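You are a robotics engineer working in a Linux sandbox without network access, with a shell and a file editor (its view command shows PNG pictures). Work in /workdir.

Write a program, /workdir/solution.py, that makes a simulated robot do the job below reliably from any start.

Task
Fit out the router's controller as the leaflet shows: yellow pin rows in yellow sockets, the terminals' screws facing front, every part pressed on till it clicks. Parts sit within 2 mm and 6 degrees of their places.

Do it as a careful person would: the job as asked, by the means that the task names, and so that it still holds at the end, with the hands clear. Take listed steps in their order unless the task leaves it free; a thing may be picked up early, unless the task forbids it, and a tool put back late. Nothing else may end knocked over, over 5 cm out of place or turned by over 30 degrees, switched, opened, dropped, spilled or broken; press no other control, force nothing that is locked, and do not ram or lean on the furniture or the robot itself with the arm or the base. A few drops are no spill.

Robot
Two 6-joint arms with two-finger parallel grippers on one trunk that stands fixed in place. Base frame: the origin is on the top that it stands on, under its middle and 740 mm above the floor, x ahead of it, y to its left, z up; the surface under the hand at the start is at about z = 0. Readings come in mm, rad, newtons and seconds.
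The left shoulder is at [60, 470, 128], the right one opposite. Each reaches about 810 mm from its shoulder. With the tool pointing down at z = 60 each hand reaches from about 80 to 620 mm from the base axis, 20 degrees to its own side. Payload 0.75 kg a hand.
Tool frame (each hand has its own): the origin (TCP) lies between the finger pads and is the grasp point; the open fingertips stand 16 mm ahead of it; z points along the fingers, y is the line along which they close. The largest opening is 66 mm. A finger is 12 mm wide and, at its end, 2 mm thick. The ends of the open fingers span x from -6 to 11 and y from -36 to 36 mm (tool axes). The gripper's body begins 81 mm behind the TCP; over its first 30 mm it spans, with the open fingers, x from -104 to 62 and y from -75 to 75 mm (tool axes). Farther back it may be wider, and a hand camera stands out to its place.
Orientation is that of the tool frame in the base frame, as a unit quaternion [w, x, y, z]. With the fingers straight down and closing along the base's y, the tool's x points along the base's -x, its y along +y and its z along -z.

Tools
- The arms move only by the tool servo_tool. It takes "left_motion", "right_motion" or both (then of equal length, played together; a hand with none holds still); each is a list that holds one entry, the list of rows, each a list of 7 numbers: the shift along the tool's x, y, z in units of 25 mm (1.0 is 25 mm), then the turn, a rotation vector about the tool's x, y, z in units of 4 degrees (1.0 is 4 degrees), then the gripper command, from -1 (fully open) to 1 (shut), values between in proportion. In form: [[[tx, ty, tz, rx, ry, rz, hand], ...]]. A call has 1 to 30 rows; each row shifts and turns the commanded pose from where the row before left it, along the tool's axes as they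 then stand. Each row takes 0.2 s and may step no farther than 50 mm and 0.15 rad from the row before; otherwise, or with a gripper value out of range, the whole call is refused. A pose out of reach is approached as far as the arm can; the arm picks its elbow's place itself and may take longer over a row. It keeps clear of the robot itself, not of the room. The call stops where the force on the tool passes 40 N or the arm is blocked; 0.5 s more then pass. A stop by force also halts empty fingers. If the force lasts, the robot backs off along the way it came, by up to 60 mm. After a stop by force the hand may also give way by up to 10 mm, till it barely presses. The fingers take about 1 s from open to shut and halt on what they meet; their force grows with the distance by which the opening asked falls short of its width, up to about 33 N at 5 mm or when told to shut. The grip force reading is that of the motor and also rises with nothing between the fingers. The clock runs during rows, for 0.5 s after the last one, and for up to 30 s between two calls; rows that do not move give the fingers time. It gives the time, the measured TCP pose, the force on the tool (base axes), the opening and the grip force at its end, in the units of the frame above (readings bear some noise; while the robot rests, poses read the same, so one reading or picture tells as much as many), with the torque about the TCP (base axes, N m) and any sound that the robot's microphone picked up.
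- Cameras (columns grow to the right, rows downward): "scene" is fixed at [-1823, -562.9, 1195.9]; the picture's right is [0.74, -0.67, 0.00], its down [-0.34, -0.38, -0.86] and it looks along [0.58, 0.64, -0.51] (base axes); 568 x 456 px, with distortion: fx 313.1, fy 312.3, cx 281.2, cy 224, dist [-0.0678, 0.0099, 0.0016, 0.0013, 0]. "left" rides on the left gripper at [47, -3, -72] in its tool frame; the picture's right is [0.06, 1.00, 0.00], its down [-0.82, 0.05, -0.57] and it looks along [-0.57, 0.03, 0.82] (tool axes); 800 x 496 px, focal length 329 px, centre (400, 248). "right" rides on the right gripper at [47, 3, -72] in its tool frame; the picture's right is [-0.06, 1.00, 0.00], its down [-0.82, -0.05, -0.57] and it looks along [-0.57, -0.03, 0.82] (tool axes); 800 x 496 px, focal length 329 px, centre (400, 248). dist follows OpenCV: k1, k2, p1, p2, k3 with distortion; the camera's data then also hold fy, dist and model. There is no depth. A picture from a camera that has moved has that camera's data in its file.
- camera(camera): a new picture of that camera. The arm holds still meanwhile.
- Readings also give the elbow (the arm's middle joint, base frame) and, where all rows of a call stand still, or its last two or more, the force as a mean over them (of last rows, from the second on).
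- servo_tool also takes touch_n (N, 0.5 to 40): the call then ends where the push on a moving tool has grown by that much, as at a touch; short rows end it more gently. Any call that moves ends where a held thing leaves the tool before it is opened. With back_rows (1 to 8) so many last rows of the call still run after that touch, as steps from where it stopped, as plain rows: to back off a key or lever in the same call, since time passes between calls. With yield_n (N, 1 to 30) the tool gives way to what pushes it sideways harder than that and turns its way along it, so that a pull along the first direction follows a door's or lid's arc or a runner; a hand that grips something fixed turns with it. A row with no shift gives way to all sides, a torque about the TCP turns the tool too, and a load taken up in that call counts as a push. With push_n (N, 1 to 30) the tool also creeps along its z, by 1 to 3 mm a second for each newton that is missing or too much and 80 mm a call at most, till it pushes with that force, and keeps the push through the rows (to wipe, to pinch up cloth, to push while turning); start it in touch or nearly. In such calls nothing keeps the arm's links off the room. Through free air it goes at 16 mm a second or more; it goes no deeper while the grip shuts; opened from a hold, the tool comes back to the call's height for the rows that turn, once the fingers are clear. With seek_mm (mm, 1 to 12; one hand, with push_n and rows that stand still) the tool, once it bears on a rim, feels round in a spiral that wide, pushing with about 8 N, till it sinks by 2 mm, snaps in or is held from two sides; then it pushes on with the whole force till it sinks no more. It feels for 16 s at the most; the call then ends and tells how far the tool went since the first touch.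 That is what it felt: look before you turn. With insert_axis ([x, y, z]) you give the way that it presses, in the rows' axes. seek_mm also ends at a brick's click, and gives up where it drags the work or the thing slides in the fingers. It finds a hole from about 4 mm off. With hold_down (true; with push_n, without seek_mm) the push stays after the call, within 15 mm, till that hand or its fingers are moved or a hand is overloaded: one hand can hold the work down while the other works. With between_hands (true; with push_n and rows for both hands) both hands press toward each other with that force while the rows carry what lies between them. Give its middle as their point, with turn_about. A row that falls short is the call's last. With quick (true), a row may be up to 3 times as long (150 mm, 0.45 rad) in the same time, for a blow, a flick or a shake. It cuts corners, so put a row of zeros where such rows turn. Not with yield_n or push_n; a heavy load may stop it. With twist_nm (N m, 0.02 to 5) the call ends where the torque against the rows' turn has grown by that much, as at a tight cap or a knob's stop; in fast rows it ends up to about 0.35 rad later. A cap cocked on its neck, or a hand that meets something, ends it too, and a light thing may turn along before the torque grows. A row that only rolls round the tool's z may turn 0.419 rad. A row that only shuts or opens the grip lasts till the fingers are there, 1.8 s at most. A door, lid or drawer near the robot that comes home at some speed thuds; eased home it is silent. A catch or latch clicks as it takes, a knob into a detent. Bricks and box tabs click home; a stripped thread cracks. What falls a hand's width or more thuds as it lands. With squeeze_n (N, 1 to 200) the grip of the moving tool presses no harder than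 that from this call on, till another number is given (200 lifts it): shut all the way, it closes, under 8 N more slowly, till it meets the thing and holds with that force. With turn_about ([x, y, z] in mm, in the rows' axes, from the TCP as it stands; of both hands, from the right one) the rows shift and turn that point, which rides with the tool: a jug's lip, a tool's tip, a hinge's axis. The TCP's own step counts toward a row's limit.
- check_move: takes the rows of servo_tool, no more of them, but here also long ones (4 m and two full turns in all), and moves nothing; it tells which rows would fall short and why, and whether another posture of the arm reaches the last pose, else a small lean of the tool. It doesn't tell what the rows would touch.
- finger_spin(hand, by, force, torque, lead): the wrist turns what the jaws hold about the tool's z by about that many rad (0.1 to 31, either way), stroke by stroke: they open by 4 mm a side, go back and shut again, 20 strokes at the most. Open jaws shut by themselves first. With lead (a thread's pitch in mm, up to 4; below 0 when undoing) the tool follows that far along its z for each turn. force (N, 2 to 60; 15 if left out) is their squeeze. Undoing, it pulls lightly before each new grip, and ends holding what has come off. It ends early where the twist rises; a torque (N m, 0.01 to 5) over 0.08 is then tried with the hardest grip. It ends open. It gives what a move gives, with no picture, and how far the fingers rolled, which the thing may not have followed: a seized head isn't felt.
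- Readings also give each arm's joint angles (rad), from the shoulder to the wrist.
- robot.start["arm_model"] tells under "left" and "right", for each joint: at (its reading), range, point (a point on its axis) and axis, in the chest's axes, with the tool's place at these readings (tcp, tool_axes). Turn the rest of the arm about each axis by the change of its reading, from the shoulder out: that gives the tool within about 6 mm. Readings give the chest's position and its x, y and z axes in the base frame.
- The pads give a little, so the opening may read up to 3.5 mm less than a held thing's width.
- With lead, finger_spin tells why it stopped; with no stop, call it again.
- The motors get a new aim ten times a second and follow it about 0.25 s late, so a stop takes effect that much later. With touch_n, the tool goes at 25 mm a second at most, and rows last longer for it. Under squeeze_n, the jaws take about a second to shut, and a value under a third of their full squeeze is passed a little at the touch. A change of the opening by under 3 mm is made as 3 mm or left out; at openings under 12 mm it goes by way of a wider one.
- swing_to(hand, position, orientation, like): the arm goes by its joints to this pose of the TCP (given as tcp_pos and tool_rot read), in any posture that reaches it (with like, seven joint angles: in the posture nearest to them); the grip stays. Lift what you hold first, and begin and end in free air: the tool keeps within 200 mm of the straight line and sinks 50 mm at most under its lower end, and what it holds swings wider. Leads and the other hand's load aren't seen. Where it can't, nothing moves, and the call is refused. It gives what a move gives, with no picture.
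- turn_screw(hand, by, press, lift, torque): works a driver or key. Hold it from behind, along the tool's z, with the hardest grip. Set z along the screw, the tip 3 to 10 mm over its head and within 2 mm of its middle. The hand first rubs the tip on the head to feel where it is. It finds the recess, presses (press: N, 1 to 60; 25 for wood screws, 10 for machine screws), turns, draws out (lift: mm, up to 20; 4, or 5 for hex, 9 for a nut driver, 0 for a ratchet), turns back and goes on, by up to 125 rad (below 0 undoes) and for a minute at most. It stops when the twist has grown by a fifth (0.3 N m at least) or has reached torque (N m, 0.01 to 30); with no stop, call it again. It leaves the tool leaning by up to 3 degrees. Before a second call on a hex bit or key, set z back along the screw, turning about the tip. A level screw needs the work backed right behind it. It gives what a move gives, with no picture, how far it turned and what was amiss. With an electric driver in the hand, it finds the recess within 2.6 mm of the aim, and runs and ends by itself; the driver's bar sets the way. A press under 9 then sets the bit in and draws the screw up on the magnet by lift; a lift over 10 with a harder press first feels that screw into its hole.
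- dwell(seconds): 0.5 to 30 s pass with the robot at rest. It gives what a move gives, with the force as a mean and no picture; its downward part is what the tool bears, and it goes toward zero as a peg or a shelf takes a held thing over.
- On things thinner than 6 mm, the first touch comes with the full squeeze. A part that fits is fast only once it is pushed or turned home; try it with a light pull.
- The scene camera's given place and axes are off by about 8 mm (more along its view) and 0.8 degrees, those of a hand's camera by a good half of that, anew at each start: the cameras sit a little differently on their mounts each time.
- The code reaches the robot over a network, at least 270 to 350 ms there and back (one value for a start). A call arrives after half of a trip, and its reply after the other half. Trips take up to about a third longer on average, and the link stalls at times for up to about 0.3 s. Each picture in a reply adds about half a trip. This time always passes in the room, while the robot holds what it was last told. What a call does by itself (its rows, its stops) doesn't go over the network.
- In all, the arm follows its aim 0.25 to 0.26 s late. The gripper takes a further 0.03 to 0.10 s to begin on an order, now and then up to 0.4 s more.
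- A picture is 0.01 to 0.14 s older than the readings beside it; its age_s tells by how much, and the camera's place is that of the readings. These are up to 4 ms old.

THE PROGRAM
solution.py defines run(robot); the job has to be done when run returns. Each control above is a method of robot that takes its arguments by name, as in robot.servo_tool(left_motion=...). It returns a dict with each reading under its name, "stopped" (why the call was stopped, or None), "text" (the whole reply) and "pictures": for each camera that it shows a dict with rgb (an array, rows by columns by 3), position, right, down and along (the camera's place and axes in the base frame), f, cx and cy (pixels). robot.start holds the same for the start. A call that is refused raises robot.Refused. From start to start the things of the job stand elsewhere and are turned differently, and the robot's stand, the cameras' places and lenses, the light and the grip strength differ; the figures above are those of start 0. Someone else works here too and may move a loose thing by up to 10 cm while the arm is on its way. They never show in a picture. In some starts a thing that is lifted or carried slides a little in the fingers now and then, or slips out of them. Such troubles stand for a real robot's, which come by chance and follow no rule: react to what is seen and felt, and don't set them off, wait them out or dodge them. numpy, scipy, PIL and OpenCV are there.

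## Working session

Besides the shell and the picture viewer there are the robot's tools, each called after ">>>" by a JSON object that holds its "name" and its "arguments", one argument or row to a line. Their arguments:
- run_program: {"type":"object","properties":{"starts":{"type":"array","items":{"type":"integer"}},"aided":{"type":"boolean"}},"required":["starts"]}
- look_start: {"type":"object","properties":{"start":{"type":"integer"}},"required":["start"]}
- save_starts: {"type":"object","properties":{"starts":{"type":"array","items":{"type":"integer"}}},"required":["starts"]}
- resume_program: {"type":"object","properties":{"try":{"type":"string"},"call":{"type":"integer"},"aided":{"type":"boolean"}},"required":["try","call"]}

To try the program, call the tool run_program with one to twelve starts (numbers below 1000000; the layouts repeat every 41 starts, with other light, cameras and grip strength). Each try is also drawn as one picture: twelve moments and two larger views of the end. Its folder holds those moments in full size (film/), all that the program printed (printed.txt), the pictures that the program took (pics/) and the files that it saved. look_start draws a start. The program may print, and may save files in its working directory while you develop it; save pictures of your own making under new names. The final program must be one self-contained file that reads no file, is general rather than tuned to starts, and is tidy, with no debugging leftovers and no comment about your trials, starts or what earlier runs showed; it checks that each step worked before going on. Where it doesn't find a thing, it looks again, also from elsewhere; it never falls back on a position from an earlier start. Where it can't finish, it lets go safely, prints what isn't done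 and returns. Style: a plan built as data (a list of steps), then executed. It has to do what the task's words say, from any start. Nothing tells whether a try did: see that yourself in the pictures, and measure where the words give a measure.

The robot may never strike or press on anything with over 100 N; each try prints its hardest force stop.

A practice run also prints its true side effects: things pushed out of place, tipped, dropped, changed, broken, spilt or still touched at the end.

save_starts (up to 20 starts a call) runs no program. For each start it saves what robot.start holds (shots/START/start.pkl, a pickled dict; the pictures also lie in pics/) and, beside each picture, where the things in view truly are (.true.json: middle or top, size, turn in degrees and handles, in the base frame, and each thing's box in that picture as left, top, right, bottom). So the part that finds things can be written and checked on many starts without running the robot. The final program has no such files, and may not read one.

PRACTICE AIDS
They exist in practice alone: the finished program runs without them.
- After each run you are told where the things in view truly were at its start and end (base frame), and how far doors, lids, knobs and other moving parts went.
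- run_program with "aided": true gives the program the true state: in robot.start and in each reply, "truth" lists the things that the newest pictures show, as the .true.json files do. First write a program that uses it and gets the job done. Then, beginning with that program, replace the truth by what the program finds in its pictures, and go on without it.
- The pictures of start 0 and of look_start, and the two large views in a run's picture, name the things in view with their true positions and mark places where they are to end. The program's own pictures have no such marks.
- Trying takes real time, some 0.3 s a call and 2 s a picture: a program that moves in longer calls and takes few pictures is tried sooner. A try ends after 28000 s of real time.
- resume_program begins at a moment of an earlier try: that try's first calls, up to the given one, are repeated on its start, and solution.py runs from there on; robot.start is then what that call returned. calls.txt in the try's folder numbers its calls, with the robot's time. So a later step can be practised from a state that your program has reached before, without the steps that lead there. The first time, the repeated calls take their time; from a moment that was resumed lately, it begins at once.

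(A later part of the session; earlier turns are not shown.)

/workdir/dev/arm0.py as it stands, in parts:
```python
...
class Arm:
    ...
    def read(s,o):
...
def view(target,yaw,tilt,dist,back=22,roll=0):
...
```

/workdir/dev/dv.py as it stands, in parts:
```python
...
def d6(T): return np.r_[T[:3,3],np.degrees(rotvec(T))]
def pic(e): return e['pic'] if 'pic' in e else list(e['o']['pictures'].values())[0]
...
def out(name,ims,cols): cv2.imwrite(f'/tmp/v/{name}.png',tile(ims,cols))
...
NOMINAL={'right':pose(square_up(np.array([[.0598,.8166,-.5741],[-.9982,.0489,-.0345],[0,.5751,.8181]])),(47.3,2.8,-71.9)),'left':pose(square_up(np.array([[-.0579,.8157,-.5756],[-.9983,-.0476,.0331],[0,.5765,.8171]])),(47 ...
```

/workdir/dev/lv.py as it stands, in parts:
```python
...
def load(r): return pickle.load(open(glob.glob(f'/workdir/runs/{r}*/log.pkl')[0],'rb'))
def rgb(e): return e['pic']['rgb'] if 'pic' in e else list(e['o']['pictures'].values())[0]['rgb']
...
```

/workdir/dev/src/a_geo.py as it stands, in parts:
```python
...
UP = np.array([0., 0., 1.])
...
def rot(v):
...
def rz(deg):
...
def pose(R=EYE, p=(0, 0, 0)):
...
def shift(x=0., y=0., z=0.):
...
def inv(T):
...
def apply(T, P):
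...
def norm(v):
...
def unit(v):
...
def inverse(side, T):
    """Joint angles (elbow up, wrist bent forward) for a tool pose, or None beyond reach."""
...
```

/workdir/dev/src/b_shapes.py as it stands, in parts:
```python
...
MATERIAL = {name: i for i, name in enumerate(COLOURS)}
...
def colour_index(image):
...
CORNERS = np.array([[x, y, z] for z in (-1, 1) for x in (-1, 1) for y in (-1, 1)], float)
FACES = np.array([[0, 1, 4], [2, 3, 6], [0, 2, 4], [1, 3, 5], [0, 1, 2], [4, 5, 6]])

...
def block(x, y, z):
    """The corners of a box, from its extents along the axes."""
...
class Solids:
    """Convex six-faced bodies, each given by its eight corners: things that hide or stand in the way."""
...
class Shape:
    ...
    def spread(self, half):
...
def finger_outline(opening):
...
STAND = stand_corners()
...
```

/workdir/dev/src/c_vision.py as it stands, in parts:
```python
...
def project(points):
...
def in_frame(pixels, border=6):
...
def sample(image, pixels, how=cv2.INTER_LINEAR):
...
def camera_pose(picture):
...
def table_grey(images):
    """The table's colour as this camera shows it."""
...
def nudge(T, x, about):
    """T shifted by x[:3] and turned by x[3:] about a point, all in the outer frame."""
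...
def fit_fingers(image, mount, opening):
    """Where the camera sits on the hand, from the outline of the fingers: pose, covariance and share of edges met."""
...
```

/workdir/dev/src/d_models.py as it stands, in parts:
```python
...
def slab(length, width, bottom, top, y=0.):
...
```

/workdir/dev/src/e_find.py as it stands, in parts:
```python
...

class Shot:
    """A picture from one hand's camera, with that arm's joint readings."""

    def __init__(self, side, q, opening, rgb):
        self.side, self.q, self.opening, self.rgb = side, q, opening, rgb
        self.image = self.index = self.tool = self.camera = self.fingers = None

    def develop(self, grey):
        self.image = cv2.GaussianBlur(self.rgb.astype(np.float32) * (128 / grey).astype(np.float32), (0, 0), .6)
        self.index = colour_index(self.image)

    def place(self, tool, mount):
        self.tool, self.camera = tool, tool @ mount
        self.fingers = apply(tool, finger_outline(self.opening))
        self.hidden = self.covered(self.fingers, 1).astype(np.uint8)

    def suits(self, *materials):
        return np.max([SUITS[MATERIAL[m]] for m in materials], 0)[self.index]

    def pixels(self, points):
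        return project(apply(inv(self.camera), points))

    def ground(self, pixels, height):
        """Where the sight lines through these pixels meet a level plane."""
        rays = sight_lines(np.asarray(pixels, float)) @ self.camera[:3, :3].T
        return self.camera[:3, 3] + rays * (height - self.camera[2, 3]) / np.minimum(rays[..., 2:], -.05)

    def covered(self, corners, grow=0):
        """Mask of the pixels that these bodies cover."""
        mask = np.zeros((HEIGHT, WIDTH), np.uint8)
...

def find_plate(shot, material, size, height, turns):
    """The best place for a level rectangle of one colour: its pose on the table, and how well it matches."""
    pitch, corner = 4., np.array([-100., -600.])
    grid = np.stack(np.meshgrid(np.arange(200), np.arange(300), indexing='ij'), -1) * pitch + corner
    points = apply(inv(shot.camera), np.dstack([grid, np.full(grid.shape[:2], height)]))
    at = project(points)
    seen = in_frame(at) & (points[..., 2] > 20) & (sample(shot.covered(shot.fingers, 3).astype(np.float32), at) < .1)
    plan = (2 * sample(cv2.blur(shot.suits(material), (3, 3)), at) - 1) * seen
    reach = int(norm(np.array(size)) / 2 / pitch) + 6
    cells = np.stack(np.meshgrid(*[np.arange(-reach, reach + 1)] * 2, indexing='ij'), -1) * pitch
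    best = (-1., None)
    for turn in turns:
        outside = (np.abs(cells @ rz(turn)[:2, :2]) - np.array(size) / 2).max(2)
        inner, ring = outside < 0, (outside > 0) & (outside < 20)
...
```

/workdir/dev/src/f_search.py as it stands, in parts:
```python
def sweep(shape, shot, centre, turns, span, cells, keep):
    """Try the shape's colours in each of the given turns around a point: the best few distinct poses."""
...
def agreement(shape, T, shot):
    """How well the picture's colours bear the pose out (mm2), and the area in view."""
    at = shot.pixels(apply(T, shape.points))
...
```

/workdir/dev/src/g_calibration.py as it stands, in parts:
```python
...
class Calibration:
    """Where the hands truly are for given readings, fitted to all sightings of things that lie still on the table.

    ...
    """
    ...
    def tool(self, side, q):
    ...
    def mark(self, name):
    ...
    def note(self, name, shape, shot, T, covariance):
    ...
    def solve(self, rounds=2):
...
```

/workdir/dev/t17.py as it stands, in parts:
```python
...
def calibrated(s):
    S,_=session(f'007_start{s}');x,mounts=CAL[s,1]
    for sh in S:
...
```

```bash
cd /workdir/dev; python3 - <<'E'
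p='src/e_find.py';s=open(p).read()
a=s.index("def find_plate")
s=s[:a]+'''def find_plate(shots, material, size, height, turns):
    """The best place for a level rectangle of one colour: its pose on the table, and how well it matches."""
    pitch, corner = 4., np.array([-100., -600.])
    grid = np.stack(np.meshgrid(np.arange(200), np.arange(300), indexing='ij'), -1) * pitch + corner
    total, count = 0, 0
    for shot in shots:
        points = apply(inv(shot.camera), np.dstack([grid, np.full(grid.shape[:2], height)]))
        at = project(points)
        seen = in_frame(at) & (points[..., 2] > 20) & (sample(shot.hidden, at, cv2.INTER_NEAREST) == 0)
        total, count = total + (2 * sample(cv2.blur(shot.suits(material), (3, 3)), at) - 1) * seen, count + seen
    plan = (total / np.maximum(count, 1)).astype(np.float32)
    reach = int(norm(np.array(size)) / 2 / pitch) + 6
    cells = np.stack(np.meshgrid(*[np.arange(-reach, reach + 1)] * 2, indexing='ij'), -1) * pitch
    best = (-1., None)
    for turn in turns:
        outside = (np.abs(cells @ rz(turn)[:2, :2]) - np.array(size) / 2).max(2)
        inner, ring = outside < 0, (outside > 0) & (outside < 20)
        score = cv2.filter2D(plan, -1, (inner * 1. - ring) / (inner.sum() + ring.sum()), borderType=cv2.BORDER_CONSTANT)
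        cell = np.unravel_index(score.argmax(), score.shape)
        if score[cell] > best[0]:
            best = (float(score[cell]), pose(rz(turn), (*grid[cell], 0)))
    return best[::-1]
'''
a=s.index("class Shot");b=s.index("    def suits")
s=s[:a]+'''class Shot:
    """A picture from one hand's camera, with that arm's joint readings."""

    def __init__(self, side, q, opening, rgb):
        self.side, self.q, self.opening, self.rgb = side, q, opening, rgb
        self.image = self.index = self.tool = self.camera = self.bodies = self.hidden = None

    def develop(self, grey):
        self.image = cv2.GaussianBlur(self.rgb.astype(np.float32) * (128 / grey).astype(np.float32), (0, 0), .6)
        self.index = colour_index(self.image)

    def place(self, tool, mount, others=NOTHING):
        """Set where the picture was taken from, and which bodies besides the fingers stand in the view."""
        self.tool, self.camera = tool, tool @ mount
        self.bodies = np.concatenate([apply(tool, finger_outline(self.opening)), others])
        self.hidden = self.covered(self.bodies, 1).astype(np.uint8)

    def fit(self, shape, T, covariance, reaches, others=NOTHING, start=None):
        return fit(shape, T, covariance, self.image, self.camera, Solids(np.concatenate([self.bodies, others])),
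                   reaches, start)

'''+s[b:]
open(p,'w').write(s)
p='src/b_shapes.py';s=open(p).read()
s=s.replace("FACES = np.array(","NOTHING = np.zeros((0, 8, 3))\nFACES = np.array(")
open(p,'w').write(s)
p='src/f_search.py';s=open(p).read()
s=s.replace('''    """How well the picture's colours bear the pose out (mm2), and the area in view."""''','''    """How well the picture's colours bear the pose out, and the area in view (pixels)."""''')
s+='''

def resting_turns(sides, yaw_step):
    """Orientations with a face (sides 1), an edge (2) or a corner (3) downward."""
    turns = []
    for down in np.array(list(np.ndindex(3, 3, 3))) - 1.:
        if np.abs(down).sum() in sides:
            across = unit(np.cross(down, [.3, .5, .81]))
            lying = np.array([across, np.cross(across, unit(down)), -unit(down)])
            turns += [rz(a) @ lying for a in range(0, 360, yaw_step)]
    return np.array(turns)


FLAT, LEANING = resting_turns((1,), 10), resting_turns((2, 3), 15)
STANDING = np.array([rz(a) for a in range(0, 360, 5)])
NEARBY = np.array([rot(np.radians(7) * (np.array(d) - 2)) for d in np.ndindex(5, 5, 5)])


def lean(T):
    """The smallest turn that would lay one of the thing's faces level."""
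    axis = T[:3, np.abs(T[2, :3]).argmax()]
    swing = np.cross(axis * np.sign(axis[2]), UP)
    return unit(swing) * np.arcsin(min(norm(swing), 1))


class Sighting:
    """A pose of a shape fitted to one picture, and how well the picture bears it out."""

    def __init__(self, shape, shot, T, covariance, start=None, others=NOTHING, reaches=(4, 3, 2, 2, 2)):
        self.T, self.covariance, self.edges = shot.fit(shape, T, covariance, reaches, others, start)
        merit, self.area = agreement(shape, self.T, shot)
        self.colour = merit / (self.area + 20)
        self.score = merit * (1 + .8 * self.edges)
        self.distance = norm(apply(self.T, shape.middle) - shot.camera[:3, 3])
'''
open(p,'w').write(s)
E
cat > src/h_scene.py <<'E'


# ---------------------------------------------------------------- what lies on the table

PLATES = {'board': (BOARD, 'board', (124, 190), 10, range(-12, 13, 4)),
          'mat': (MAT, 'mat', (170, 190), 10, range(-12, 13, 4)),
          'cover': (KINDS['cover'].shape, 'cream', (88, 196), 3, range(0, 180, 5))}
BOARD_HULL = np.concatenate([BOARD.corners[:-20], [block(*slab(12.2, 24.4, 10, 18.6, y)) + [-50, 0, 0] for y in (68, 24, -20, -66)]])
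LEAFLET_HULL = np.array([[[x, y, z] for z, xs in ((0, (0, 193)), (266, (134, 140))) for x in xs for y in (-211, 211)]], float)


class Part:
    def __init__(self, kind, sighting):
        self.kind, self.seated, self.facing = kind, False, 0.
        self.T = self.covariance = self.distance = self.trust = None
        self.update(sighting)

    def update(self, sighting):
        self.T, self.covariance, self.distance = sighting.T, sighting.covariance, sighting.distance
        self.trust = sighting.edges + sighting.colour

    @property
    def centre(self):
        return apply(self.T, self.kind.shape.middle)

    @property
    def hull(self):
        return apply(self.T, self.kind.hull)


class Scene:
    """The fixtures and the parts, as the pictures have shown them."""

    def __init__(self):
        self.calibration = Calibration()
        self.mounts, self.greys, self.parts = {}, {}, []
        self.leaflet = None

    def fixture(self, name):
        return self.calibration.mark(name) if name in self.calibration.marks else None

    def obstacles(self, *without):
        bodies = [apply(T, hull) for T, hull in ((self.fixture('board'), BOARD_HULL), (self.fixture('mat'), MAT.corners),
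                                                 (self.leaflet, LEAFLET_HULL)) if T is not None]
        return np.concatenate([NOTHING] + bodies + [part.hull for part in self.parts if part not in without])

    def ground(self, point):
        for name, half in (('board', (62, 95)), ('mat', (85, 95))):
            T = self.fixture(name)
            if T is not None and (np.abs(apply(inv(T), point)[:2]) < half).all():
                return 10.
        return 0.

    def place(self, shot, others=NOTHING):
        shot.place(self.calibration.tool(shot.side, shot.q), self.mounts[shot.side], others)

    def sight(self, name, shot, T, covariance, reaches):
        """Fit a flat thing to a picture and, if it is borne out, let it improve the calibration."""
        shape = PLATES[name][0]
        others = np.concatenate([NOTHING] + [part.hull for part in self.parts if part.kind.shape is not shape])
        fits = [shot.fit(shape, T @ pose(rz(a)), covariance, reaches, others) for a in ((0, 180) if name == 'cover' else (0,))]
        T, covariance, edges = max(fits, key=lambda found: found[2])
        if edges < .5 or np.trace(covariance[:3, :3]) > 2:
            return None
        self.calibration.note(name, shape, shot, T, covariance)
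        return T

    def calibrate(self, shots):
        """Find board, mat and cover in the pictures and fit the arms' errors to them."""
        self.calibration.sightings.clear()
        for shot in shots:
            self.place(shot)
            for name, (_, colour, size, height, turns) in PLATES.items():
                T, score = find_plate([shot], colour, size, height, turns)
                if score > (.55 if name == 'cover' else .3):
                    self.sight(name, shot, T, spread(15, 3), (12, 12, 9, 7, 5, 3, 2, 2))
        for _ in range(2):
            self.calibration.solve(6)
            self.calibration.sightings.clear()
            for shot in shots:
                self.place(shot)
                for name in list(self.calibration.marks):
                    self.sight(name, shot, self.fixture(name), spread(8, 2), (9, 6, 4, 3, 2, 2))
        self.calibration.solve(4)
        for shot in shots:
            self.place(shot)

    def find_leaflet(self, shots):
        T, _ = find_plate(shots, 'cream', (36, 420), 0, range(-24, 25, 2))
        T = T @ shift(-18) @ SHEET_LEAN
        for reach in (9, 5, 3):
            for shot in shots:
                T = shot.fit(SHEET, T, spread([3, 3, .1], [.03, .03, .8]), (reach,), self.obstacles())[0]
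        self.leaflet = T @ inv(SHEET_LEAN)

    def rest(self, kind, T, shot):
        """Slide a pose along the line of sight till the part lies on what is under it, and level it if it nearly is."""
        middle = kind.shape.middle
        if kind.stands or norm(lean(T)) < .25:
            T = nudge(T, np.r_[0, 0, 0, lean(T)], apply(T, middle))
        ray = apply(T, middle) - shot.camera[:3, 3]
        lowest = apply(T, kind.hull)[..., 2].min()
        raised, low = (shift(*(ray * (height - lowest) / min(ray[2], -20))) @ T for height in (10, 0))
        return raised if self.ground(apply(raised, middle)) else low

    def locate(self, kind, shot, centre, former=None):
        """Search a picture for a part's pose near a point."""
        shape, found = kind.shape, []

        def weigh(starts):
            for T in starts:
                seen = Sighting(shape, shot, self.rest(kind, T, shot), spread(3, 2 if kind.stands else 7), T)
                seen.score *= 1 - .15 * np.clip((np.degrees(norm(lean(seen.T))) - 12) / 8, 0, 1) - .04 * (seen.T[2, 2] < -.9)
                found.append(seen)
            return max(found, key=lambda seen: seen.score)

        starts = [] if former is None else [former]
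        if kind.stands:
            return weigh(starts + sweep(shape, shot, centre, STANDING, 14, 24 if kind.name == 'cover' else 12, 6))
        T = weigh(starts + sweep(shape, shot, centre, FLAT, 14, 12, 6) + sweep(shape, shot, centre, LEANING, 14, 12, 3)).T
        return weigh(sweep(shape, shot, apply(T, shape.middle), NEARBY @ T[:3, :3], 4, 17, 3))

    def spots(self, kind, shot, masked):
        """Where patches of a part's colour lie that nothing known accounts for."""
        mask = (shot.suits(kind.colour) > .5) & ~masked
        mask = cv2.morphologyEx(mask.astype(np.uint8), cv2.MORPH_CLOSE, np.ones((5, 5), np.uint8))
        _, _, stats, centres = cv2.connectedComponentsWithStats(mask)
        found = []
        for area, pixel in zip(stats[1:, cv2.CC_STAT_AREA], centres[1:]):
            point = shot.ground(pixel, 20)
            point = shot.ground(pixel, self.ground(point) + (14 if kind.stands else 9))
            size = area * (norm(point - shot.camera[:3, 3]) / FOCAL / kind.shape.radius) ** 2
            if (area > 10 and (.5 if kind.colour == 'black' else .06) < size < 4.5 and -60 < point[0] < 660
                    and abs(point[1]) < 510 and norm(point - shot.camera[:3, 3]) < 520):
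                found.append(point)
        return found

    def board_mask(self, shot, colour):
        alike = [MATERIAL[colour]] + [MATERIAL[m] for m in {'yellow': ['gold'], 'orange': ['gold'], 'black': ['board', 'teal'],
                                                             'green': ['teal']}.get(colour, [])]
        board = self.fixture('board')
        pieces = np.isin(BOARD.material[:-1], alike) & ((BOARD.half[:, 0] < 25) | (colour == 'black'))
        return shot.covered(apply(board, BOARD.corners[pieces]), 3)

    def notice(self, shot, kinds=KINDS.values()):
        """Add the parts that a picture shows for the first time."""
        fixed = shot.covered(np.concatenate([apply(self.leaflet, LEAFLET_HULL), STAND]), 3) | (shot.hidden > 0)
        for kind in kinds:
            masked = fixed | self.board_mask(shot, kind.colour)
            for point in self.spots(kind, shot, masked | shot.covered([body for part in self.parts for body in part.hull], 4)):
                if any(norm(part.centre - point) < 12 + 6 * (part.kind is kind) for part in self.parts):
                    continue
                rivals = [other for other in KINDS.values() if other.colour == kind.colour]
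                seen, best = max(((self.locate(other, shot, point), other) for other in rivals), key=lambda pair: pair[0].score)
                DEBUG(shot, best, seen, point)
                if seen.edges > .3 and seen.colour > .15:
                    self.parts.append(Part(best, seen))
E
cat >> dv.py <<'E'
def DEBUG(*a): pass
def raw_shots(run,tags=None):
    L=load(run);S=[];sc=Scene()
    for side in ('left','right'):
        P=[(i,e) for i,e in enumerate(L) if e['kind']=='camera' and e['side']==side]
        I=[rgb(e)[::-1,::-1] for i,e in P[:5]];g=table_grey(I);M=NOMINAL[side]
        im=cv2.GaussianBlur((np.max(I,0)*128./g).astype(np.float32),(0,0),.6);m,C,q=fit_fingers(im,M,P[0][1]['last'][side+'_opening']);sc.mounts[side]=m
        for i,e in P:
            if tags and e['tag'] not in tags: continue
            s=Shot(side,inverse(side,camera_pose(pic(e))@inv(M)),e['last'][side+'_opening'],rgb(e)[::-1,::-1]);s.develop(g);s.i=i;s.e=e;S.append(s)
    truth={}
    for e in L:
        if e['kind']=='camera' and e['tag']=='survey':
            for t in e['o']['truth']:
                if abs(t['centre'][1])<490: truth[tuple(t['centre'])]=t
    return sc,S,list(truth.values())
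E
cat > t22.py <<'E'
from dv import *
import dv
LOGD=[];dv.DEBUG=lambda shot,k,seen,p:LOGD.append((shot.i,k.name,seen,p))
for s in map(int,sys.argv[1:]):
    sc,S,truth=raw_shots(f'007_start{s}',['survey']);t0=time.time();sc.calibrate(S);t1=time.time();sc.find_leaflet(S);t2=time.time()
    print(s,'sightings',[(n[0],sd[0]) for n,_,sd,*_ in sc.calibration.sightings].__repr__().replace("'","").replace(', ',''),{k:v*[1,1,57.3] for k,v in sc.calibration.marks.items()})
    lt=[t for t in truth if 'leaflet' in t['name']][0];print('  leaflet',apply(sc.leaflet,[96.5,0,133]),d6(sc.leaflet)[3:],lt['centre'],lt['yaw']+90,'times',round(t1-t0,1),round(t2-t1,1))
    LOGD.clear()
    for sh in S: sc.notice(sh)
    print('  notice',round(time.time()-t2,1),len(LOGD))
    for i,k,seen,p in LOGD:
        c=apply(seen.T,KINDS[k].shape.middle);t=min(truth,key=lambda t:norm(c-t['centre']));e=c-t['centre']
        print(f"   {i:3} {k[:6]:6} e{seen.edges:.2f} c{seen.colour:.2f} d{seen.distance:.0f} a{seen.area:5}",'|',(t['name'][:12],e.round(),t['tilt'],round(np.degrees(np.arccos(seen.T[2,2])))) if norm(e)<30 else ('FALSE',c.round()))
    print('  missing',[t['name'] for t in truth if not any(norm(p.centre-t['centre'])<15 for p in sc.parts)])
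E
export OMP_NUM_THREADS=1 OPENBLAS_NUM_THREADS=1; python3 t22.py 0 > /tmp/o0 2>&1 & python3 t22.py 6 > /tmp/o1 2>&1; wait; cat /tmp/o0 /tmp/o1 | sed 's/array//g'
```

```text
0 sightings [(ml)(bl)(ml)(ml)(bl)(br)(cr)(br)(cr)(mr)(br)] {'mat': ([224.37, 186.51,   1.33]), 'board': ([221.9 , -49.12,   1.36]), 'cover': ([ 247.33, -285.93, -163.63])}
  leaflet [741.11 237.11 132.99] [0.   0.   1.54] [488.0, -112.0, 133.0] -11.0 times 8.1 0.2
  notice 121.8 212
     2 module e0.43 c0.27 d497 a  988 | ('FALSE', ([533., -40.,   8.]))
     2 module e0.44 c0.32 d496 a  995 | ('FALSE', ([519., -58.,  22.]))
     2 module e0.15 c0.38 d506 a 1438 | ('FALSE', ([472., -78.,  12.]))
     2 module e0.31 c0.36 d477 a 1344 | ('FALSE', ([451., -52.,  23.]))
     2 module e0.28 c0.42 d483 a 1303 | ('FALSE', ([454., -60.,  24.]))
     2 relay  e0.42 c0.02 d448 a  655 | ('FALSE', ([462.,   6.,  13.]))
     2 relay  e0.09 c0.09 d454 a  715 | ('FALSE', ([449., -11.,  16.]))
     2 relay  e0.23 c-0.02 d443 a  698 | ('FALSE', ([453.,   9.,  13.]))
     2 relay  e0.11 c0.08 d454 a  773 | ('FALSE', ([451., -12.,  17.]))
     2 relay  e0.00 c0.12 d509 a  364 | ('FALSE', ([450., -88.,  13.]))
     2 relay  e0.00 c0.25 d511 a  218 | ('FALSE', ([443., -92.,  13.]))
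     2 motor  e0.41 c0.08 d448 a  596 | ('FALSE', ([435.,   0.,  12.]))
     2 motor  e0.34 c0.11 d466 a  622 | ('FALSE', ([437., -27.,  12.]))
     2 motor  e0.31 c0.11 d466 a  620 | ('FALSE', ([437., -27.,  11.]))
     2 power  e0.00 c0.03 d502 a   13 | ('FALSE', ([417., -80.,  12.]))
     2 fuse   e0.29 c0.22 d467 a  433 | ('FALSE', ([451., -25.,  11.]))
     2 fan    e0.03 c-0.04 d404 a 2223 | ('FALSE', ([498.,  97.,  14.]))
     2 cover  e0.12 c0.48 d450 a18522 | ('FALSE', ([469.,  10.,   7.]))
     5 driver e0.83 c0.52 d354 a  352 | ('stepper driv', ([-2.,  4., -0.]), 180, 180)
     5 driver e0.42 c0.27 d336 a  578 | ('stepper driv', ([-1.,  3.,  6.]), 100, 99)
     5 module e0.28 c0.19 d341 a  684 | ('motor termin', ([-0.,  5., 11.]), 0, 94)
     5 module e0.27 c0.19 d341 a  680 | ('motor termin', ([-0.,  5., 11.]), 0, 94)
     5 relay  e0.14 c0.28 d397 a 1079 | ('FALSE', ([258.,  22.,  27.]))
     5 relay  e0.22 c0.21 d398 a  955 | ('FALSE', ([263.,  20.,  26.]))
     5 relay  e0.00 c0.61 d438 a  354 | ('FALSE', ([253., -40.,  24.]))
     5 relay  e0.11 c0.38 d400 a  639 | ('FALSE', ([253.,  17.,  27.]))
     5 relay  e0.00 c0.54 d436 a  394 | ('FALSE', ([254., -38.,  25.]))
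     5 relay  e0.00 c0.56 d436 a  378 | ('FALSE', ([253., -38.,  25.]))
     5 motor  e0.66 c0.65 d351 a  607 | ('motor termin', ([0., 0., 2.]), 0, 175)
     5 motor  e0.93 c0.82 d335 a  879 | ('motor termin', ([-2.,  1.,  1.]), 90, 96)
     5 fuse   e0.94 c0.71 d471 a  427 | ('fuse', ([5., 4., 3.]), 87, 89)
     5 fan    e0.04 c-0.17 d465 a  760 | ('FALSE', ([544., 108.,  13.]))
     5 cover  e0.02 c0.52 d541 a 4816 | ('FALSE', ([ 442., -124.,    8.]))
     8 module e0.09 c0.07 d363 a  633 | ('power termin', ([ 2.,  5., 20.]), 113, 79)
     8 module e0.76 c0.09 d474 a 1099 | ('FALSE', ([163., -78.,  18.]))
     8 module e0.84 c0.40 d364 a 1148 | ('processor mo', ([-5., -2.,  1.]), 0, 4)
     8 module e0.00 c0.23 d365 a   24 | ('stepper driv', ([11.,  4.,  2.]), 100, 90)
     8 module e0.09 c0.07 d364 a  740 | ('power termin', ([-1.,  5., 19.]), 113, 78)
     8 module e0.76 c0.09 d474 a 1098 | ('FALSE', ([163., -78.,  19.]))
     8 relay  e0.00 c0.38 d486 a  211 | ('FALSE', ([269., -77.,  25.]))
     8 relay  e0.00 c0.51 d458 a  200 | ('FALSE', ([257., -37.,  24.]))
     8 relay  e0.50 c0.46 d460 a  221 | ('FALSE', ([257., -39.,  23.]))
     8 relay  e0.00 c0.43 d448 a  161 | ('FALSE', ([255., -25.,  27.]))
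     8 relay  e0.35 c0.20 d490 a  364 | ('FALSE', ([263., -83.,  23.]))
     8 relay  e0.39 c-0.12 d439 a  649 | ('FALSE', ([211., -28.,  28.]))
     8 relay  e0.00 c0.11 d510 a   49 | ('FALSE', ([ 208., -128.,   24.]))
     8 relay  e0.00 c-0.23 d503 a   67 | ('FALSE', ([ 211., -118.,   25.]))
     8 relay  e0.24 c-0.50 d475 a  516 | ('FALSE', ([213., -80.,  27.]))
     8 relay  e0.36 c0.12 d404 a  704 | ('FALSE', ([192.,  38.,  20.]))
     8 relay  e0.22 c-0.16 d438 a  571 | ('FALSE', ([210., -25.,  27.]))
     8 relay  e0.39 c-0.24 d438 a  521 | ('FALSE', ([212., -24.,  26.]))
     8 relay  e0.14 c0.05 d402 a  661 | ('FALSE', ([172.,  26.,  27.]))
     8 relay  e0.00 c0.26 d490 a  203 | ('FALSE', ([ 168., -107.,   26.]))
     8 relay  e0.73 c0.67 d358 a  699 | ('relay', ([-2., -0.,  3.]), 90, 88)
     8 motor  e0.92 c0.84 d347 a  513 | ('motor termin', ([-3.,  0.,  0.]), 90, 93)
     8 power  e0.50 c0.75 d390 a  502 | ('power termin', ([ 1., -4., -5.]), 113, 91)
     8 fan    e0.05 c-0.18 d415 a 2307 | ('FALSE', ([161., 478.,  14.]))
    11 module e0.53 c0.42 d367 a  310 | ('stepper driv', ([-8., -5.,  2.]), 100, 89)
    11 module e0.21 c0.17 d358 a  707 | ('motor termin', ([-2.,  8., 12.]), 0, 81)
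    11 module e0.34 c0.14 d358 a  755 | ('motor termin', ([-1., 10., 11.]), 0, 80)
    11 relay  e0.00 c0.28 d452 a   54 | ('FALSE', ([257.,   4.,  22.]))
    11 relay  e0.00 c0.02 d432 a   20 | ('FALSE', ([244.,  41.,  13.]))
    14 module e0.73 c0.09 d437 a  451 | ('FALSE', ([172., -93.,  25.]))
    14 module e0.32 c0.39 d497 a  524 | ('FALSE', ([497., -76.,   9.]))
    14 module e0.73 c0.09 d436 a  450 | ('FALSE', ([172., -92.,  26.]))
    14 relay  e0.43 c-0.20 d456 a  206 | ('FALSE', ([ 211., -127.,   27.]))
    14 relay  e0.31 c-0.19 d458 a  248 | ('FALSE', ([ 210., -130.,   27.]))
    14 relay  e0.40 c-0.02 d449 a  244 | ('FALSE', ([ 176., -109.,   24.]))
    14 relay  e0.44 c0.04 d443 a  297 | ('FALSE', ([455., -23.,  14.]))
    14 relay  e0.23 c0.10 d443 a  294 | ('FALSE', ([468., -11.,  13.]))
    14 relay  e0.00 c0.25 d419 a  109 | ('FALSE', ([461.,  38.,  10.]))
    14 relay  e0.25 c0.15 d346 a  422 | ('FALSE', ([205.,  39.,  28.]))
    14 motor  e0.41 c0.23 d437 a  245 | ('FALSE', ([448., -19.,  14.]))
    14 motor  e0.58 c0.16 d420 a  270 | ('FALSE', ([444.,   9.,  15.]))
    14 cover  e0.22 c0.38 d479 a 5124 | ('FALSE', ([505., -36.,   8.]))
    27 module e0.30 c0.36 d405 a  574 | ('FALSE', ([ 610., -271.,   12.]))
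    27 module e0.24 c0.30 d396 a  627 | ('FALSE', ([ 580., -220.,    7.]))
    27 module e0.37 c0.38 d507 a  898 | ('FALSE', ([532.,  80.,   9.]))
    27 knob   e0.31 c0.69 d363 a  423 | ('FALSE', ([ 503., -314.,    9.]))
    27 module e0.28 c0.41 d345 a 1114 | ('FALSE', ([ 457., -235.,   13.]))
    27 module e0.41 c0.40 d454 a 1456 | ('FALSE', ([455.,  34.,  15.]))
    27 module e0.35 c0.30 d433 a 1326 | ('FALSE', ([443.,  13.,  23.]))
    27 module e0.29 c0.34 d409 a  556 | ('FALSE', ([ 612., -270.,   10.]))
    27 module e0.21 c0.31 d397 a  625 | ('FALSE', ([ 580., -220.,    7.]))
    27 module e0.28 c0.40 d390 a  641 | ('FALSE', ([ 573., -241.,    8.]))
    27 module e0.26 c0.40 d353 a 1036 | ('FALSE', ([ 469., -227.,    8.]))
    27 module e0.25 c0.30 d431 a 1356 | ('FALSE', ([443.,  10.,  23.]))
    27 module e0.28 c0.37 d334 a 1524 | ('FALSE', ([ 411., -218.,   19.]))
    27 relay  e0.72 c0.38 d413 a  295 | ('FALSE', ([ 613., -193.,   13.]))
    27 relay  e0.00 c0.27 d485 a  281 | ('FALSE', ([437.,  79.,  13.]))
    27 relay  e0.28 c-0.04 d437 a  811 | ('FALSE', ([444.,  10.,  16.]))
    27 relay  e0.00 c0.14 d354 a  334 | ('FALSE', ([ 396., -154.,   13.]))
    27 relay  e0.00 c0.23 d350 a  195 | ('FALSE', ([ 393., -180.,   10.]))
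    27 motor  e0.15 c0.01 d443 a  593 | ('FALSE', ([437.,  20.,  15.]))
    27 motor  e0.00 c0.34 d354 a   46 | ('FALSE', ([ 392., -161.,   11.]))
    27 power  e0.22 c-0.17 d427 a  396 | ('FALSE', ([439.,  -9.,  12.]))
    27 fuse   e0.55 c0.51 d422 a  179 | ('FALSE', ([ 623., -286.,    2.]))
    27 fuse   e0.47 c0.28 d395 a  120 | ('FALSE', ([ 587., -249.,   10.]))
    27 fan    e0.15 c-0.06 d384 a 1628 | ('FALSE', ([ 570., -283.,   14.]))
    27 fan    e0.31 c-0.01 d462 a 3852 | ('FALSE', ([448.,  43.,  12.]))
    27 fan    e0.34 c0.05 d341 a 2064 | ('FALSE', ([ 403., -207.,   13.]))
    30 knob   e0.87 c0.72 d493 a  229 | ('FALSE', ([ 600., -335.,    9.]))
    30 module e0.53 c0.26 d450 a  453 | ('FALSE', ([ 530., -126.,   10.]))
    30 module e0.35 c0.36 d438 a  498 | ('FALSE', ([ 534., -242.,   10.]))
    30 module e0.23 c0.41 d375 a  727 | ('FALSE', ([ 418., -221.,   10.]))
    30 module e0.50 c0.35 d360 a  589 | ('FALSE', ([ 404., -234.,   20.]))
    30 module e0.00 c0.08 d456 a  272 | ('FALSE', ([276.,  81.,  21.]))
    30 module e0.21 c0.13 d457 a 1220 | ('FALSE', ([270.,  70.,   8.]))
    30 module e0.32 c0.11 d450 a 1290 | ('FALSE', ([272.,  64.,  13.]))
    30 module e0.15 c0.37 d368 a  771 | ('FALSE', ([ 411., -221.,   14.]))
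    30 module e0.00 c0.07 d455 a  288 | ('FALSE', ([276.,  80.,  21.]))
    30 module e0.22 c0.13 d465 a  979 | ('FALSE', ([277.,  82.,   9.]))
    30 module e0.37 c0.13 d461 a 1012 | ('FALSE', ([272.,  78.,  10.]))
    30 module e0.26 c0.13 d451 a 1269 | ('FALSE', ([271.,  67.,  13.]))
    30 relay  e0.10 c-0.04 d377 a  372 | ('FALSE', ([ 419., -163.,   16.]))
    30 relay  e0.24 c-0.01 d368 a  398 | ('FALSE', ([ 400., -225.,   10.]))
    30 relay  e0.24 c-0.01 d368 a  393 | ('FALSE', ([ 400., -224.,   10.]))
    30 relay  e0.00 c0.12 d343 a  394 | ('FALSE', ([ 266., -145.,   17.]))
    30 relay  e0.00 c0.34 d402 a  120 | ('FALSE', ([254.,  -4.,  20.]))
    30 relay  e0.00 c0.46 d404 a   85 | ('FALSE', ([252.,   1.,  20.]))
    30 relay  e0.00 c0.32 d377 a  109 | ('FALSE', ([255., -50.,  20.]))
    30 relay  e0.00 c0.12 d343 a  397 | ('FALSE', ([ 266., -144.,   17.]))
    30 relay  e0.00 c0.03 d425 a  505 | ('FALSE', ([261.,  42.,  26.]))
    30 motor  e0.30 c0.14 d464 a  277 | ('FALSE', ([440.,  31.,  17.]))
    30 motor  e0.21 c-0.09 d375 a  283 | ('FALSE', ([ 411., -155.,   16.]))
    30 motor  e0.16 c-0.13 d371 a  273 | ('FALSE', ([ 405., -174.,   14.]))
    30 motor  e0.28 c-0.08 d370 a  294 | ('FALSE', ([ 403., -198.,   10.]))
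    30 power  e0.22 c-0.13 d366 a  250 | ('FALSE', ([ 399., -226.,   12.]))
    30 fan    e0.31 c-0.13 d463 a  648 | ('FALSE', ([542., -91.,  14.]))
    30 fan    e0.35 c0.18 d479 a 1277 | ('FALSE', ([455.,  43.,  14.]))
    30 fan    e0.30 c0.05 d375 a 1866 | ('FALSE', ([ 415., -174.,   14.]))
    30 fan    e0.17 c-0.16 d362 a 1953 | ('FALSE', ([ 393., -199.,   15.]))
    30 fan    e0.22 c-0.48 d470 a 1234 | ('FALSE', ([273.,  95.,  15.]))
    30 fan    e0.11 c-0.28 d346 a 2152 | ('FALSE', ([ 271., -148.,   14.]))
    30 cover  e0.20 c-0.07 d353 a 9612 | ('FALSE', ([ 260., -331.,    7.]))
    33 module e0.26 c-0.23 d484 a  221 | ('FALSE', ([221., 109.,  31.]))
    33 module e0.40 c0.19 d346 a  653 | ('FALSE', ([ 164., -121.,   32.]))
    33 module e0.26 c0.10 d459 a  636 | ('power termin', ([  3., -13.,   6.]), 113, 126)
    33 module e0.23 c0.33 d447 a  390 | ('FALSE', ([ 416., -212.,   12.]))
    33 module e0.38 c-0.11 d493 a  316 | ('stepper driv', ([ -6., -25.,  13.]), 100, 45)
    33 module e0.35 c0.08 d459 a  679 | ('power termin', ([  3., -12.,   6.]), 113, 128)
    33 relay  e0.04 c-0.01 d453 a  234 | ('FALSE', ([ 424., -207.,   13.]))
    33 relay  e0.20 c-0.02 d447 a  260 | ('FALSE', ([ 412., -224.,    8.]))
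    33 relay  e0.00 c0.30 d385 a  146 | ('FALSE', ([258., -94.,  23.]))
    33 relay  e0.37 c-0.09 d425 a  399 | ('FALSE', ([252.,  -5.,  23.]))
    33 relay  e0.43 c-0.17 d389 a  483 | ('FALSE', ([210., -49.,  26.]))
    33 relay  e0.11 c-0.21 d392 a  495 | ('FALSE', ([207., -43.,  25.]))
    33 relay  e0.26 c-0.06 d360 a  469 | ('FALSE', ([ 205., -147.,   15.]))
    33 relay  e0.11 c-0.32 d439 a  533 | ('FALSE', ([225.,  36.,  27.]))
    33 relay  e0.24 c-0.42 d420 a  491 | ('FALSE', ([209.,  10.,  27.]))
    33 relay  e0.31 c-0.22 d437 a  614 | ('FALSE', ([201.,  39.,  27.]))
    33 relay  e0.12 c-0.21 d362 a  470 | ('FALSE', ([ 210., -130.,   20.]))
    33 relay  e0.18 c-0.34 d370 a  403 | ('FALSE', ([212., -95.,  24.]))
    33 relay  e0.21 c-0.34 d370 a  404 | ('FALSE', ([211., -95.,  25.]))
    33 relay  e0.19 c-0.07 d354 a  538 | ('FALSE', ([ 173., -121.,   25.]))
    33 relay  e0.36 c-0.08 d390 a  563 | ('FALSE', ([160., -33.,  26.]))
    33 relay  e0.37 c-0.16 d369 a  516 | ('FALSE', ([161., -78.,  26.]))
    33 motor  e0.33 c-0.10 d440 a  206 | ('FALSE', ([ 399., -168.,   15.]))
    33 motor  e0.39 c-0.09 d441 a  212 | ('FALSE', ([ 400., -164.,   14.]))
    33 motor  e0.21 c-0.11 d439 a  176 | ('FALSE', ([ 406., -201.,   16.]))
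    33 motor  e0.20 c-0.25 d440 a  369 | ('FALSE', ([199.,  44.,  25.]))
    33 fan    e0.28 c-0.03 d456 a 1138 | ('FALSE', ([ 423., -158.,   16.]))
    33 fan    e0.13 c-0.54 d460 a 2524 | ('FALSE', ([210.,  57.,  13.]))
    33 fan    e0.09 c0.02 d410 a 3870 | ('FALSE', ([ 148., -469.,   17.]))
    33 fan    e0.42 c0.20 d352 a  802 | ('fan', ([10., -0., -1.]), 0, 1)
    33 cover  e0.96 c0.52 d370 a13884 | ('cover', ([10.,  1., -1.]), 0, 0)
    36 knob   e0.94 c0.73 d435 a  284 | ('speed knob', ([ 6., -2., -2.]), 0, 1)
    36 module e0.45 c0.08 d397 a  430 | ('FALSE', ([ 170., -108.,   18.]))
    36 relay  e0.00 c0.28 d377 a  107 | ('FALSE', ([ 203., -131.,   20.]))
    36 relay  e0.00 c0.46 d446 a  120 | ('FALSE', ([252.,  -4.,  25.]))
    36 relay  e0.00 c0.49 d451 a  111 | ('FALSE', ([253.,   1.,  22.]))
    36 relay  e0.00 c0.28 d376 a  112 | ('FALSE', ([ 205., -132.,   20.]))
    36 relay  e0.29 c0.02 d408 a  469 | ('FALSE', ([265., -58.,  27.]))
    36 relay  e0.37 c0.01 d407 a  468 | ('FALSE', ([265., -58.,  27.]))
    36 relay  e0.00 c0.17 d392 a  242 | ('FALSE', ([ 409., -154.,   13.]))
    36 relay  e0.00 c0.22 d395 a  151 | ('FALSE', ([ 413., -156.,   11.]))
    36 motor  e0.29 c0.31 d386 a  154 | ('FALSE', ([ 408., -161.,   17.]))
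    36 fan    e0.05 c0.06 d387 a 3934 | ('FALSE', ([ 152., -493.,   13.]))
    36 fan    e0.21 c-0.05 d402 a  421 | ('FALSE', ([ 426., -147.,   14.]))
    36 cover  e0.10 c0.02 d450 a11784 | ('FALSE', ([446., -75.,   7.]))
    39 module e0.28 c0.28 d410 a  883 | ('FALSE', ([ 521., -137.,   22.]))
    39 module e0.27 c0.12 d312 a  724 | ('FALSE', ([ 172., -119.,   32.]))
    39 module e0.32 c0.37 d348 a 1679 | ('FALSE', ([ 414., -212.,   15.]))
    39 module e0.29 c-0.16 d383 a  118 | ('FALSE', ([229.,  46.,  34.]))
    39 module e0.25 c0.27 d434 a 1070 | ('FALSE', ([ 545., -143.,    9.]))
    39 module e0.26 c0.12 d312 a  730 | ('FALSE', ([ 172., -119.,   32.]))
    39 module e0.14 c0.42 d356 a 1554 | ('FALSE', ([ 419., -218.,    8.]))
    39 relay  e0.05 c0.15 d364 a  368 | ('FALSE', ([244.,   3.,  23.]))
    39 relay  e0.41 c0.12 d378 a  306 | ('FALSE', ([198.,  26.,  27.]))
    39 relay  e0.29 c0.10 d379 a  412 | ('FALSE', ([199.,  23.,  24.]))
    39 relay  e0.32 c0.10 d379 a  417 | ('FALSE', ([199.,  23.,  24.]))
    39 relay  e0.17 c0.14 d350 a  521 | ('FALSE', ([217., -20.,  26.]))
    39 relay  e0.12 c0.16 d355 a  459 | ('FALSE', ([213., -23.,  19.]))
    39 relay  e0.14 c0.11 d343 a  423 | ('FALSE', ([248., -37.,  23.]))
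    39 relay  e0.00 c0.63 d342 a  129 | ('FALSE', ([202., -51.,  20.]))
    39 relay  e0.18 c-0.14 d314 a  557 | ('FALSE', ([261., -97.,  27.]))
    39 relay  e0.20 c-0.22 d316 a  478 | ('FALSE', ([262., -95.,  25.]))
    39 relay  e0.16 c-0.15 d305 a  652 | ('FALSE', ([ 280., -139.,   25.]))
    39 relay  e0.00 c-0.01 d360 a  624 | ('FALSE', ([ 430., -164.,   12.]))
    39 relay  e0.55 c0.13 d345 a  433 | ('FALSE', ([ 407., -234.,   15.]))
    39 relay  e0.00 c0.22 d344 a  294 | ('FALSE', ([ 405., -239.,   16.]))
    39 motor  e0.21 c-0.09 d355 a  438 | ('FALSE', ([ 413., -153.,   10.]))
    39 motor  e0.18 c-0.15 d344 a  396 | ('FALSE', ([ 406., -175.,   16.]))
    39 motor  e0.25 c-0.10 d347 a  575 | ('FALSE', ([ 405., -199.,   11.]))
    39 power  e0.00 c0.05 d351 a   20 | ('FALSE', ([ 405., -241.,    8.]))
    39 fan    e0.24 c-0.47 d409 a 1444 | ('FALSE', ([215.,  61.,  13.]))
    39 fan    e0.41 c-0.19 d451 a 2236 | ('FALSE', ([ 569., -123.,   13.]))
    39 fan    e0.15 c-0.08 d359 a 3641 | ('FALSE', ([ 433., -207.,   12.]))
    39 fan    e0.34 c-0.07 d351 a 3071 | ('FALSE', ([ 417., -174.,   14.]))
    39 fan    e0.35 c-0.44 d523 a 1764 | ('FALSE', ([ 673., -190.,   13.]))
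    39 fan    e0.28 c-0.42 d514 a 1048 | ('FALSE', ([ 661., -226.,   12.]))
    39 cover  e0.22 c0.29 d530 a 3820 | ('FALSE', ([519., 127.,   8.]))
  missing ['controller leaflet']
6 sightings [(ml)(bl)(ml)(cl)(bl)(bl)(br)(cr)(br)(cr)(mr)(br)(cr)] {'mat': ([331.46, 287.75,   0.1 ]), 'board': ([322.87,  52.68,   0.07]), 'cover': ([ 151.22, -141.61,  152.55])}
  leaflet [594.62  32.63 133.01] [-0.01  0.   -3.4 ] [584.0, 30.0, 133.0] -4.0 times 10.2 0.2
  notice 55.1 100
     2 driver e0.78 c0.56 d357 a  409 | ('stepper driv', ([4., 2., 1.]), 180, 180)
     2 driver e0.69 c0.58 d362 a  448 | ('stepper driv', ([4., 2., 0.]), 180, 179)
     2 driver e0.67 c0.28 d338 a  794 | ('stepper driv', ([3., 3., 2.]), 100, 102)
     2 module e0.92 c0.48 d349 a 1073 | ('processor mo', ([ 5.,  2., -1.]), 36, 39)
     2 relay  e0.00 c0.13 d388 a  429 | ('FALSE', ([365.,  88.,  20.]))
     2 relay  e0.00 c0.29 d417 a   93 | ('FALSE', ([357.,  28.,  26.]))
     2 relay  e0.00 c0.02 d453 a   11 | ('FALSE', ([355., -24.,  23.]))
     2 relay  e0.00 c0.31 d426 a  118 | ('FALSE', ([358.,  15.,  24.]))
     2 motor  e0.75 c0.69 d333 a  124 | ('motor termin', ([-0.,  0.,  1.]), 0, 135)
     2 fan    e0.19 c-0.26 d418 a 1233 | ('FALSE', ([612., 241.,  12.]))
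     2 fan    e0.85 c0.15 d377 a 2463 | ('fan', ([ 5.,  0., -4.]), 0, 1)
     5 module e0.51 c0.21 d408 a  661 | ('FALSE', ([265.,   1.,  32.]))
     5 relay  e0.24 c-0.09 d417 a  487 | ('FALSE', ([357.,  18.,  27.]))
     5 relay  e0.24 c-0.09 d416 a  491 | ('FALSE', ([357.,  19.,  27.]))
     5 relay  e0.20 c-0.19 d434 a  619 | ('FALSE', ([307., -27.,  27.]))
     5 relay  e0.17 c-0.19 d437 a  631 | ('FALSE', ([307., -33.,  27.]))
     5 relay  e0.20 c-0.34 d408 a  443 | ('FALSE', ([312.,  19.,  25.]))
     5 relay  e0.88 c0.69 d343 a  430 | ('relay', ([ 6.,  1., -2.]), 90, 81)
     5 relay  e0.49 c-0.04 d418 a  726 | ('FALSE', ([272.,  -7.,  27.]))
     5 relay  e0.39 c0.03 d390 a  699 | ('FALSE', ([270.,  43.,  25.]))
     5 motor  e0.68 c0.70 d345 a  383 | ('motor termin', ([7., 3., 0.]), 0, 94)
     5 motor  e0.73 c0.77 d351 a  409 | ('motor termin', ([6., 3., 1.]), 0, 87)
     5 power  e0.92 c0.83 d360 a  526 | ('power termin', ([ 6.,  3., -3.]), 90, 92)
     5 fan    e0.09 c-0.40 d498 a  923 | ('FALSE', ([608., 243.,  13.]))
     8 module e0.00 c-0.15 d386 a  137 | ('FALSE', ([320., 230.,  31.]))
     8 module e0.00 c-0.15 d386 a  138 | ('FALSE', ([320., 230.,  31.]))
     8 relay  e0.52 c-0.07 d441 a  300 | ('FALSE', ([360., 102.,  22.]))
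     8 relay  e0.35 c-0.15 d431 a  283 | ('FALSE', ([354., 109.,  28.]))
     8 fan    e0.05 c0.16 d403 a 3061 | ('FALSE', ([143., 453.,  14.]))
     8 cover  e0.60 c0.46 d529 a11880 | ('cover', ([9., 5., 0.]), 0, 4)
    11 relay  e0.29 c-0.27 d469 a  451 | ('FALSE', ([317., -20.,  24.]))
    11 relay  e0.28 c-0.06 d393 a  456 | ('FALSE', ([272.,  84.,  27.]))
    11 relay  e0.24 c-0.45 d437 a  420 | ('FALSE', ([313.,  22.,  26.]))
    11 relay  e0.27 c-0.30 d468 a  409 | ('FALSE', ([319., -20.,  27.]))
    11 relay  e0.41 c-0.09 d395 a  514 | ('FALSE', ([273.,  81.,  26.]))
    11 relay  e0.43 c-0.06 d392 a  429 | ('FALSE', ([271.,  86.,  26.]))
    11 relay  e0.17 c-0.26 d406 a  514 | ('FALSE', ([312.,  67.,  27.]))
    11 relay  e0.37 c-0.03 d450 a  595 | ('FALSE', ([355.,  17.,  22.]))
    11 relay  e0.34 c-0.04 d414 a  718 | ('FALSE', ([355.,  66.,  26.]))
    11 relay  e0.26 c-0.06 d416 a  680 | ('FALSE', ([355.,  65.,  25.]))
    11 relay  e0.32 c-0.04 d414 a  765 | ('FALSE', ([356.,  66.,  26.]))
    11 relay  e0.35 c-0.02 d387 a  819 | ('FALSE', ([354., 111.,  27.]))
    11 relay  e0.36 c-0.05 d417 a  628 | ('FALSE', ([354.,  64.,  24.]))
    11 relay  e0.41 c-0.02 d386 a  833 | ('FALSE', ([354., 111.,  27.]))
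    11 relay  e0.37 c-0.02 d387 a  817 | ('FALSE', ([354., 111.,  27.]))
    11 relay  e0.52 c-0.02 d387 a  815 | ('FALSE', ([355., 110.,  27.]))
    11 motor  e0.27 c-0.29 d482 a  301 | ('FALSE', ([302., -39.,  25.]))
    11 fuse   e0.95 c0.64 d376 a  259 | ('fuse', ([6., 3., 1.]), 87, 85)
    11 fan    e0.19 c0.18 d483 a 1088 | ('FALSE', ([-67., 193.,  14.]))
    11 fan    e0.08 c0.19 d368 a 4501 | ('FALSE', ([158., 471.,  15.]))
    14 relay  e0.20 c-0.20 d413 a  274 | ('FALSE', ([377., -40.,  27.]))
    14 relay  e0.32 c-0.18 d391 a  262 | ('FALSE', ([305., -27.,  26.]))
    14 relay  e0.32 c-0.08 d373 a  353 | ('FALSE', ([356.,  18.,  27.]))
    14 relay  e0.26 c-0.07 d374 a  377 | ('FALSE', ([357.,  19.,  26.]))
    14 relay  e0.26 c0.01 d347 a  407 | ('FALSE', ([275.,  42.,  26.]))
    14 power  e0.05 c0.25 d474 a  750 | ('FALSE', ([-69.,  80.,   6.]))
    14 fan    e0.17 c0.14 d462 a 3434 | ('FALSE', ([-68., 104.,  13.]))
    27 knob   e0.93 c0.85 d362 a  545 | ('speed knob', ([5., 1., 2.]), 0, 2)
    27 power  e0.19 c0.23 d403 a  763 | ('FALSE', ([ 384., -487.,    8.]))
    27 power  e0.19 c0.21 d406 a  805 | ('FALSE', ([ 383., -490.,    6.]))
    27 power  e0.18 c0.21 d407 a  899 | ('FALSE', ([ 354., -490.,    6.]))
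    30 module e0.52 c0.22 d380 a  674 | ('FALSE', ([262., -32.,  30.]))
    30 module e0.36 c0.21 d381 a  736 | ('FALSE', ([262., -31.,  30.]))
    30 relay  e0.00 c0.01 d510 a  250 | ('FALSE', ([333., 146.,  22.]))
    30 relay  e0.08 c-0.11 d474 a  686 | ('FALSE', ([355.,  93.,  24.]))
    30 relay  e0.24 c-0.08 d387 a  651 | ('FALSE', ([304., -47.,  16.]))
    30 relay  e0.25 c-0.28 d438 a  759 | ('FALSE', ([311.,  49.,  23.]))
    30 relay  e0.29 c-0.31 d439 a  645 | ('FALSE', ([312.,  52.,  25.]))
    30 relay  e0.31 c-0.28 d437 a  746 | ('FALSE', ([311.,  48.,  24.]))
    30 relay  e0.00 c0.08 d509 a  118 | ('FALSE', ([327., 147.,  24.]))
    30 relay  e0.00 c0.16 d509 a   92 | ('FALSE', ([322., 146.,  22.]))
    30 relay  e0.42 c0.06 d388 a  462 | ('FALSE', ([260., -22.,  26.]))
    30 relay  e0.51 c-0.04 d390 a  728 | ('FALSE', ([271., -22.,  24.]))
    30 relay  e0.00 c0.17 d430 a  272 | ('FALSE', ([260.,  34.,  16.]))
    30 relay  e0.00 c0.20 d466 a  164 | ('FALSE', ([266.,  98.,  26.]))
    30 relay  e0.00 c0.15 d471 a  241 | ('FALSE', ([266.,  96.,  18.]))
    30 relay  e0.00 c0.23 d485 a  123 | ('FALSE', ([268., 116.,  18.]))
    30 power  e0.51 c0.28 d433 a  302 | ('FALSE', ([ 388., -478.,   14.]))
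    30 power  e0.33 c0.22 d432 a  493 | ('FALSE', ([ 349., -488.,    9.]))
    30 power  e0.51 c0.34 d412 a  473 | ('FALSE', ([ 291., -478.,   15.]))
    30 fuse   e0.77 c0.61 d433 a  156 | ('FALSE', ([309.,  39.,  21.]))
    30 fuse   e0.00 c-0.06 d413 a  100 | ('FALSE', ([317.,   5.,  22.]))
    36 module e0.31 c0.09 d442 a  627 | ('FALSE', ([ -50., -419.,   22.]))
    36 module e0.32 c0.09 d442 a  590 | ('FALSE', ([ -51., -418.,   23.]))
    36 relay  e0.21 c-0.40 d483 a  397 | ('FALSE', ([312.,  48.,  28.]))
    36 relay  e0.32 c-0.04 d424 a  428 | ('FALSE', ([273., -28.,  26.]))
    36 relay  e0.16 c-0.39 d482 a  389 | ('FALSE', ([311.,  46.,  28.]))
    36 relay  e0.34 c-0.40 d445 a  453 | ('FALSE', ([319.,  -6.,  25.]))
    36 relay  e0.44 c-0.08 d415 a  536 | ('FALSE', ([310., -58.,  15.]))
    36 relay  e0.58 c-0.03 d416 a  562 | ('FALSE', ([320., -60.,  14.]))
    39 module e0.00 c-0.02 d457 a  118 | ('FALSE', ([325., 138.,  31.]))
    39 module e0.53 c0.15 d449 a  409 | ('FALSE', ([267., 131.,  24.]))
    39 module e0.53 c0.26 d508 a  239 | ('FALSE', ([385., 170.,   9.]))
    39 module e0.67 c0.19 d508 a  267 | ('FALSE', ([384., 170.,   8.]))
    39 module e0.23 c0.07 d459 a  224 | ('FALSE', ([310., 146.,  33.]))
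    39 module e0.55 c0.15 d440 a  435 | ('FALSE', ([271., 122.,  28.]))
    39 relay  e0.37 c-0.22 d446 a  244 | ('FALSE', ([318., 119.,  24.]))
    39 relay  e0.41 c-0.20 d398 a  286 | ('FALSE', ([312.,  54.,  25.]))
    39 relay  e0.41 c-0.06 d347 a  320 | ('FALSE', ([273., -21.,  25.]))
    39 relay  e0.33 c-0.12 d347 a  383 | ('FALSE', ([305., -45.,  16.]))
  missing ['controller leaflet']
```

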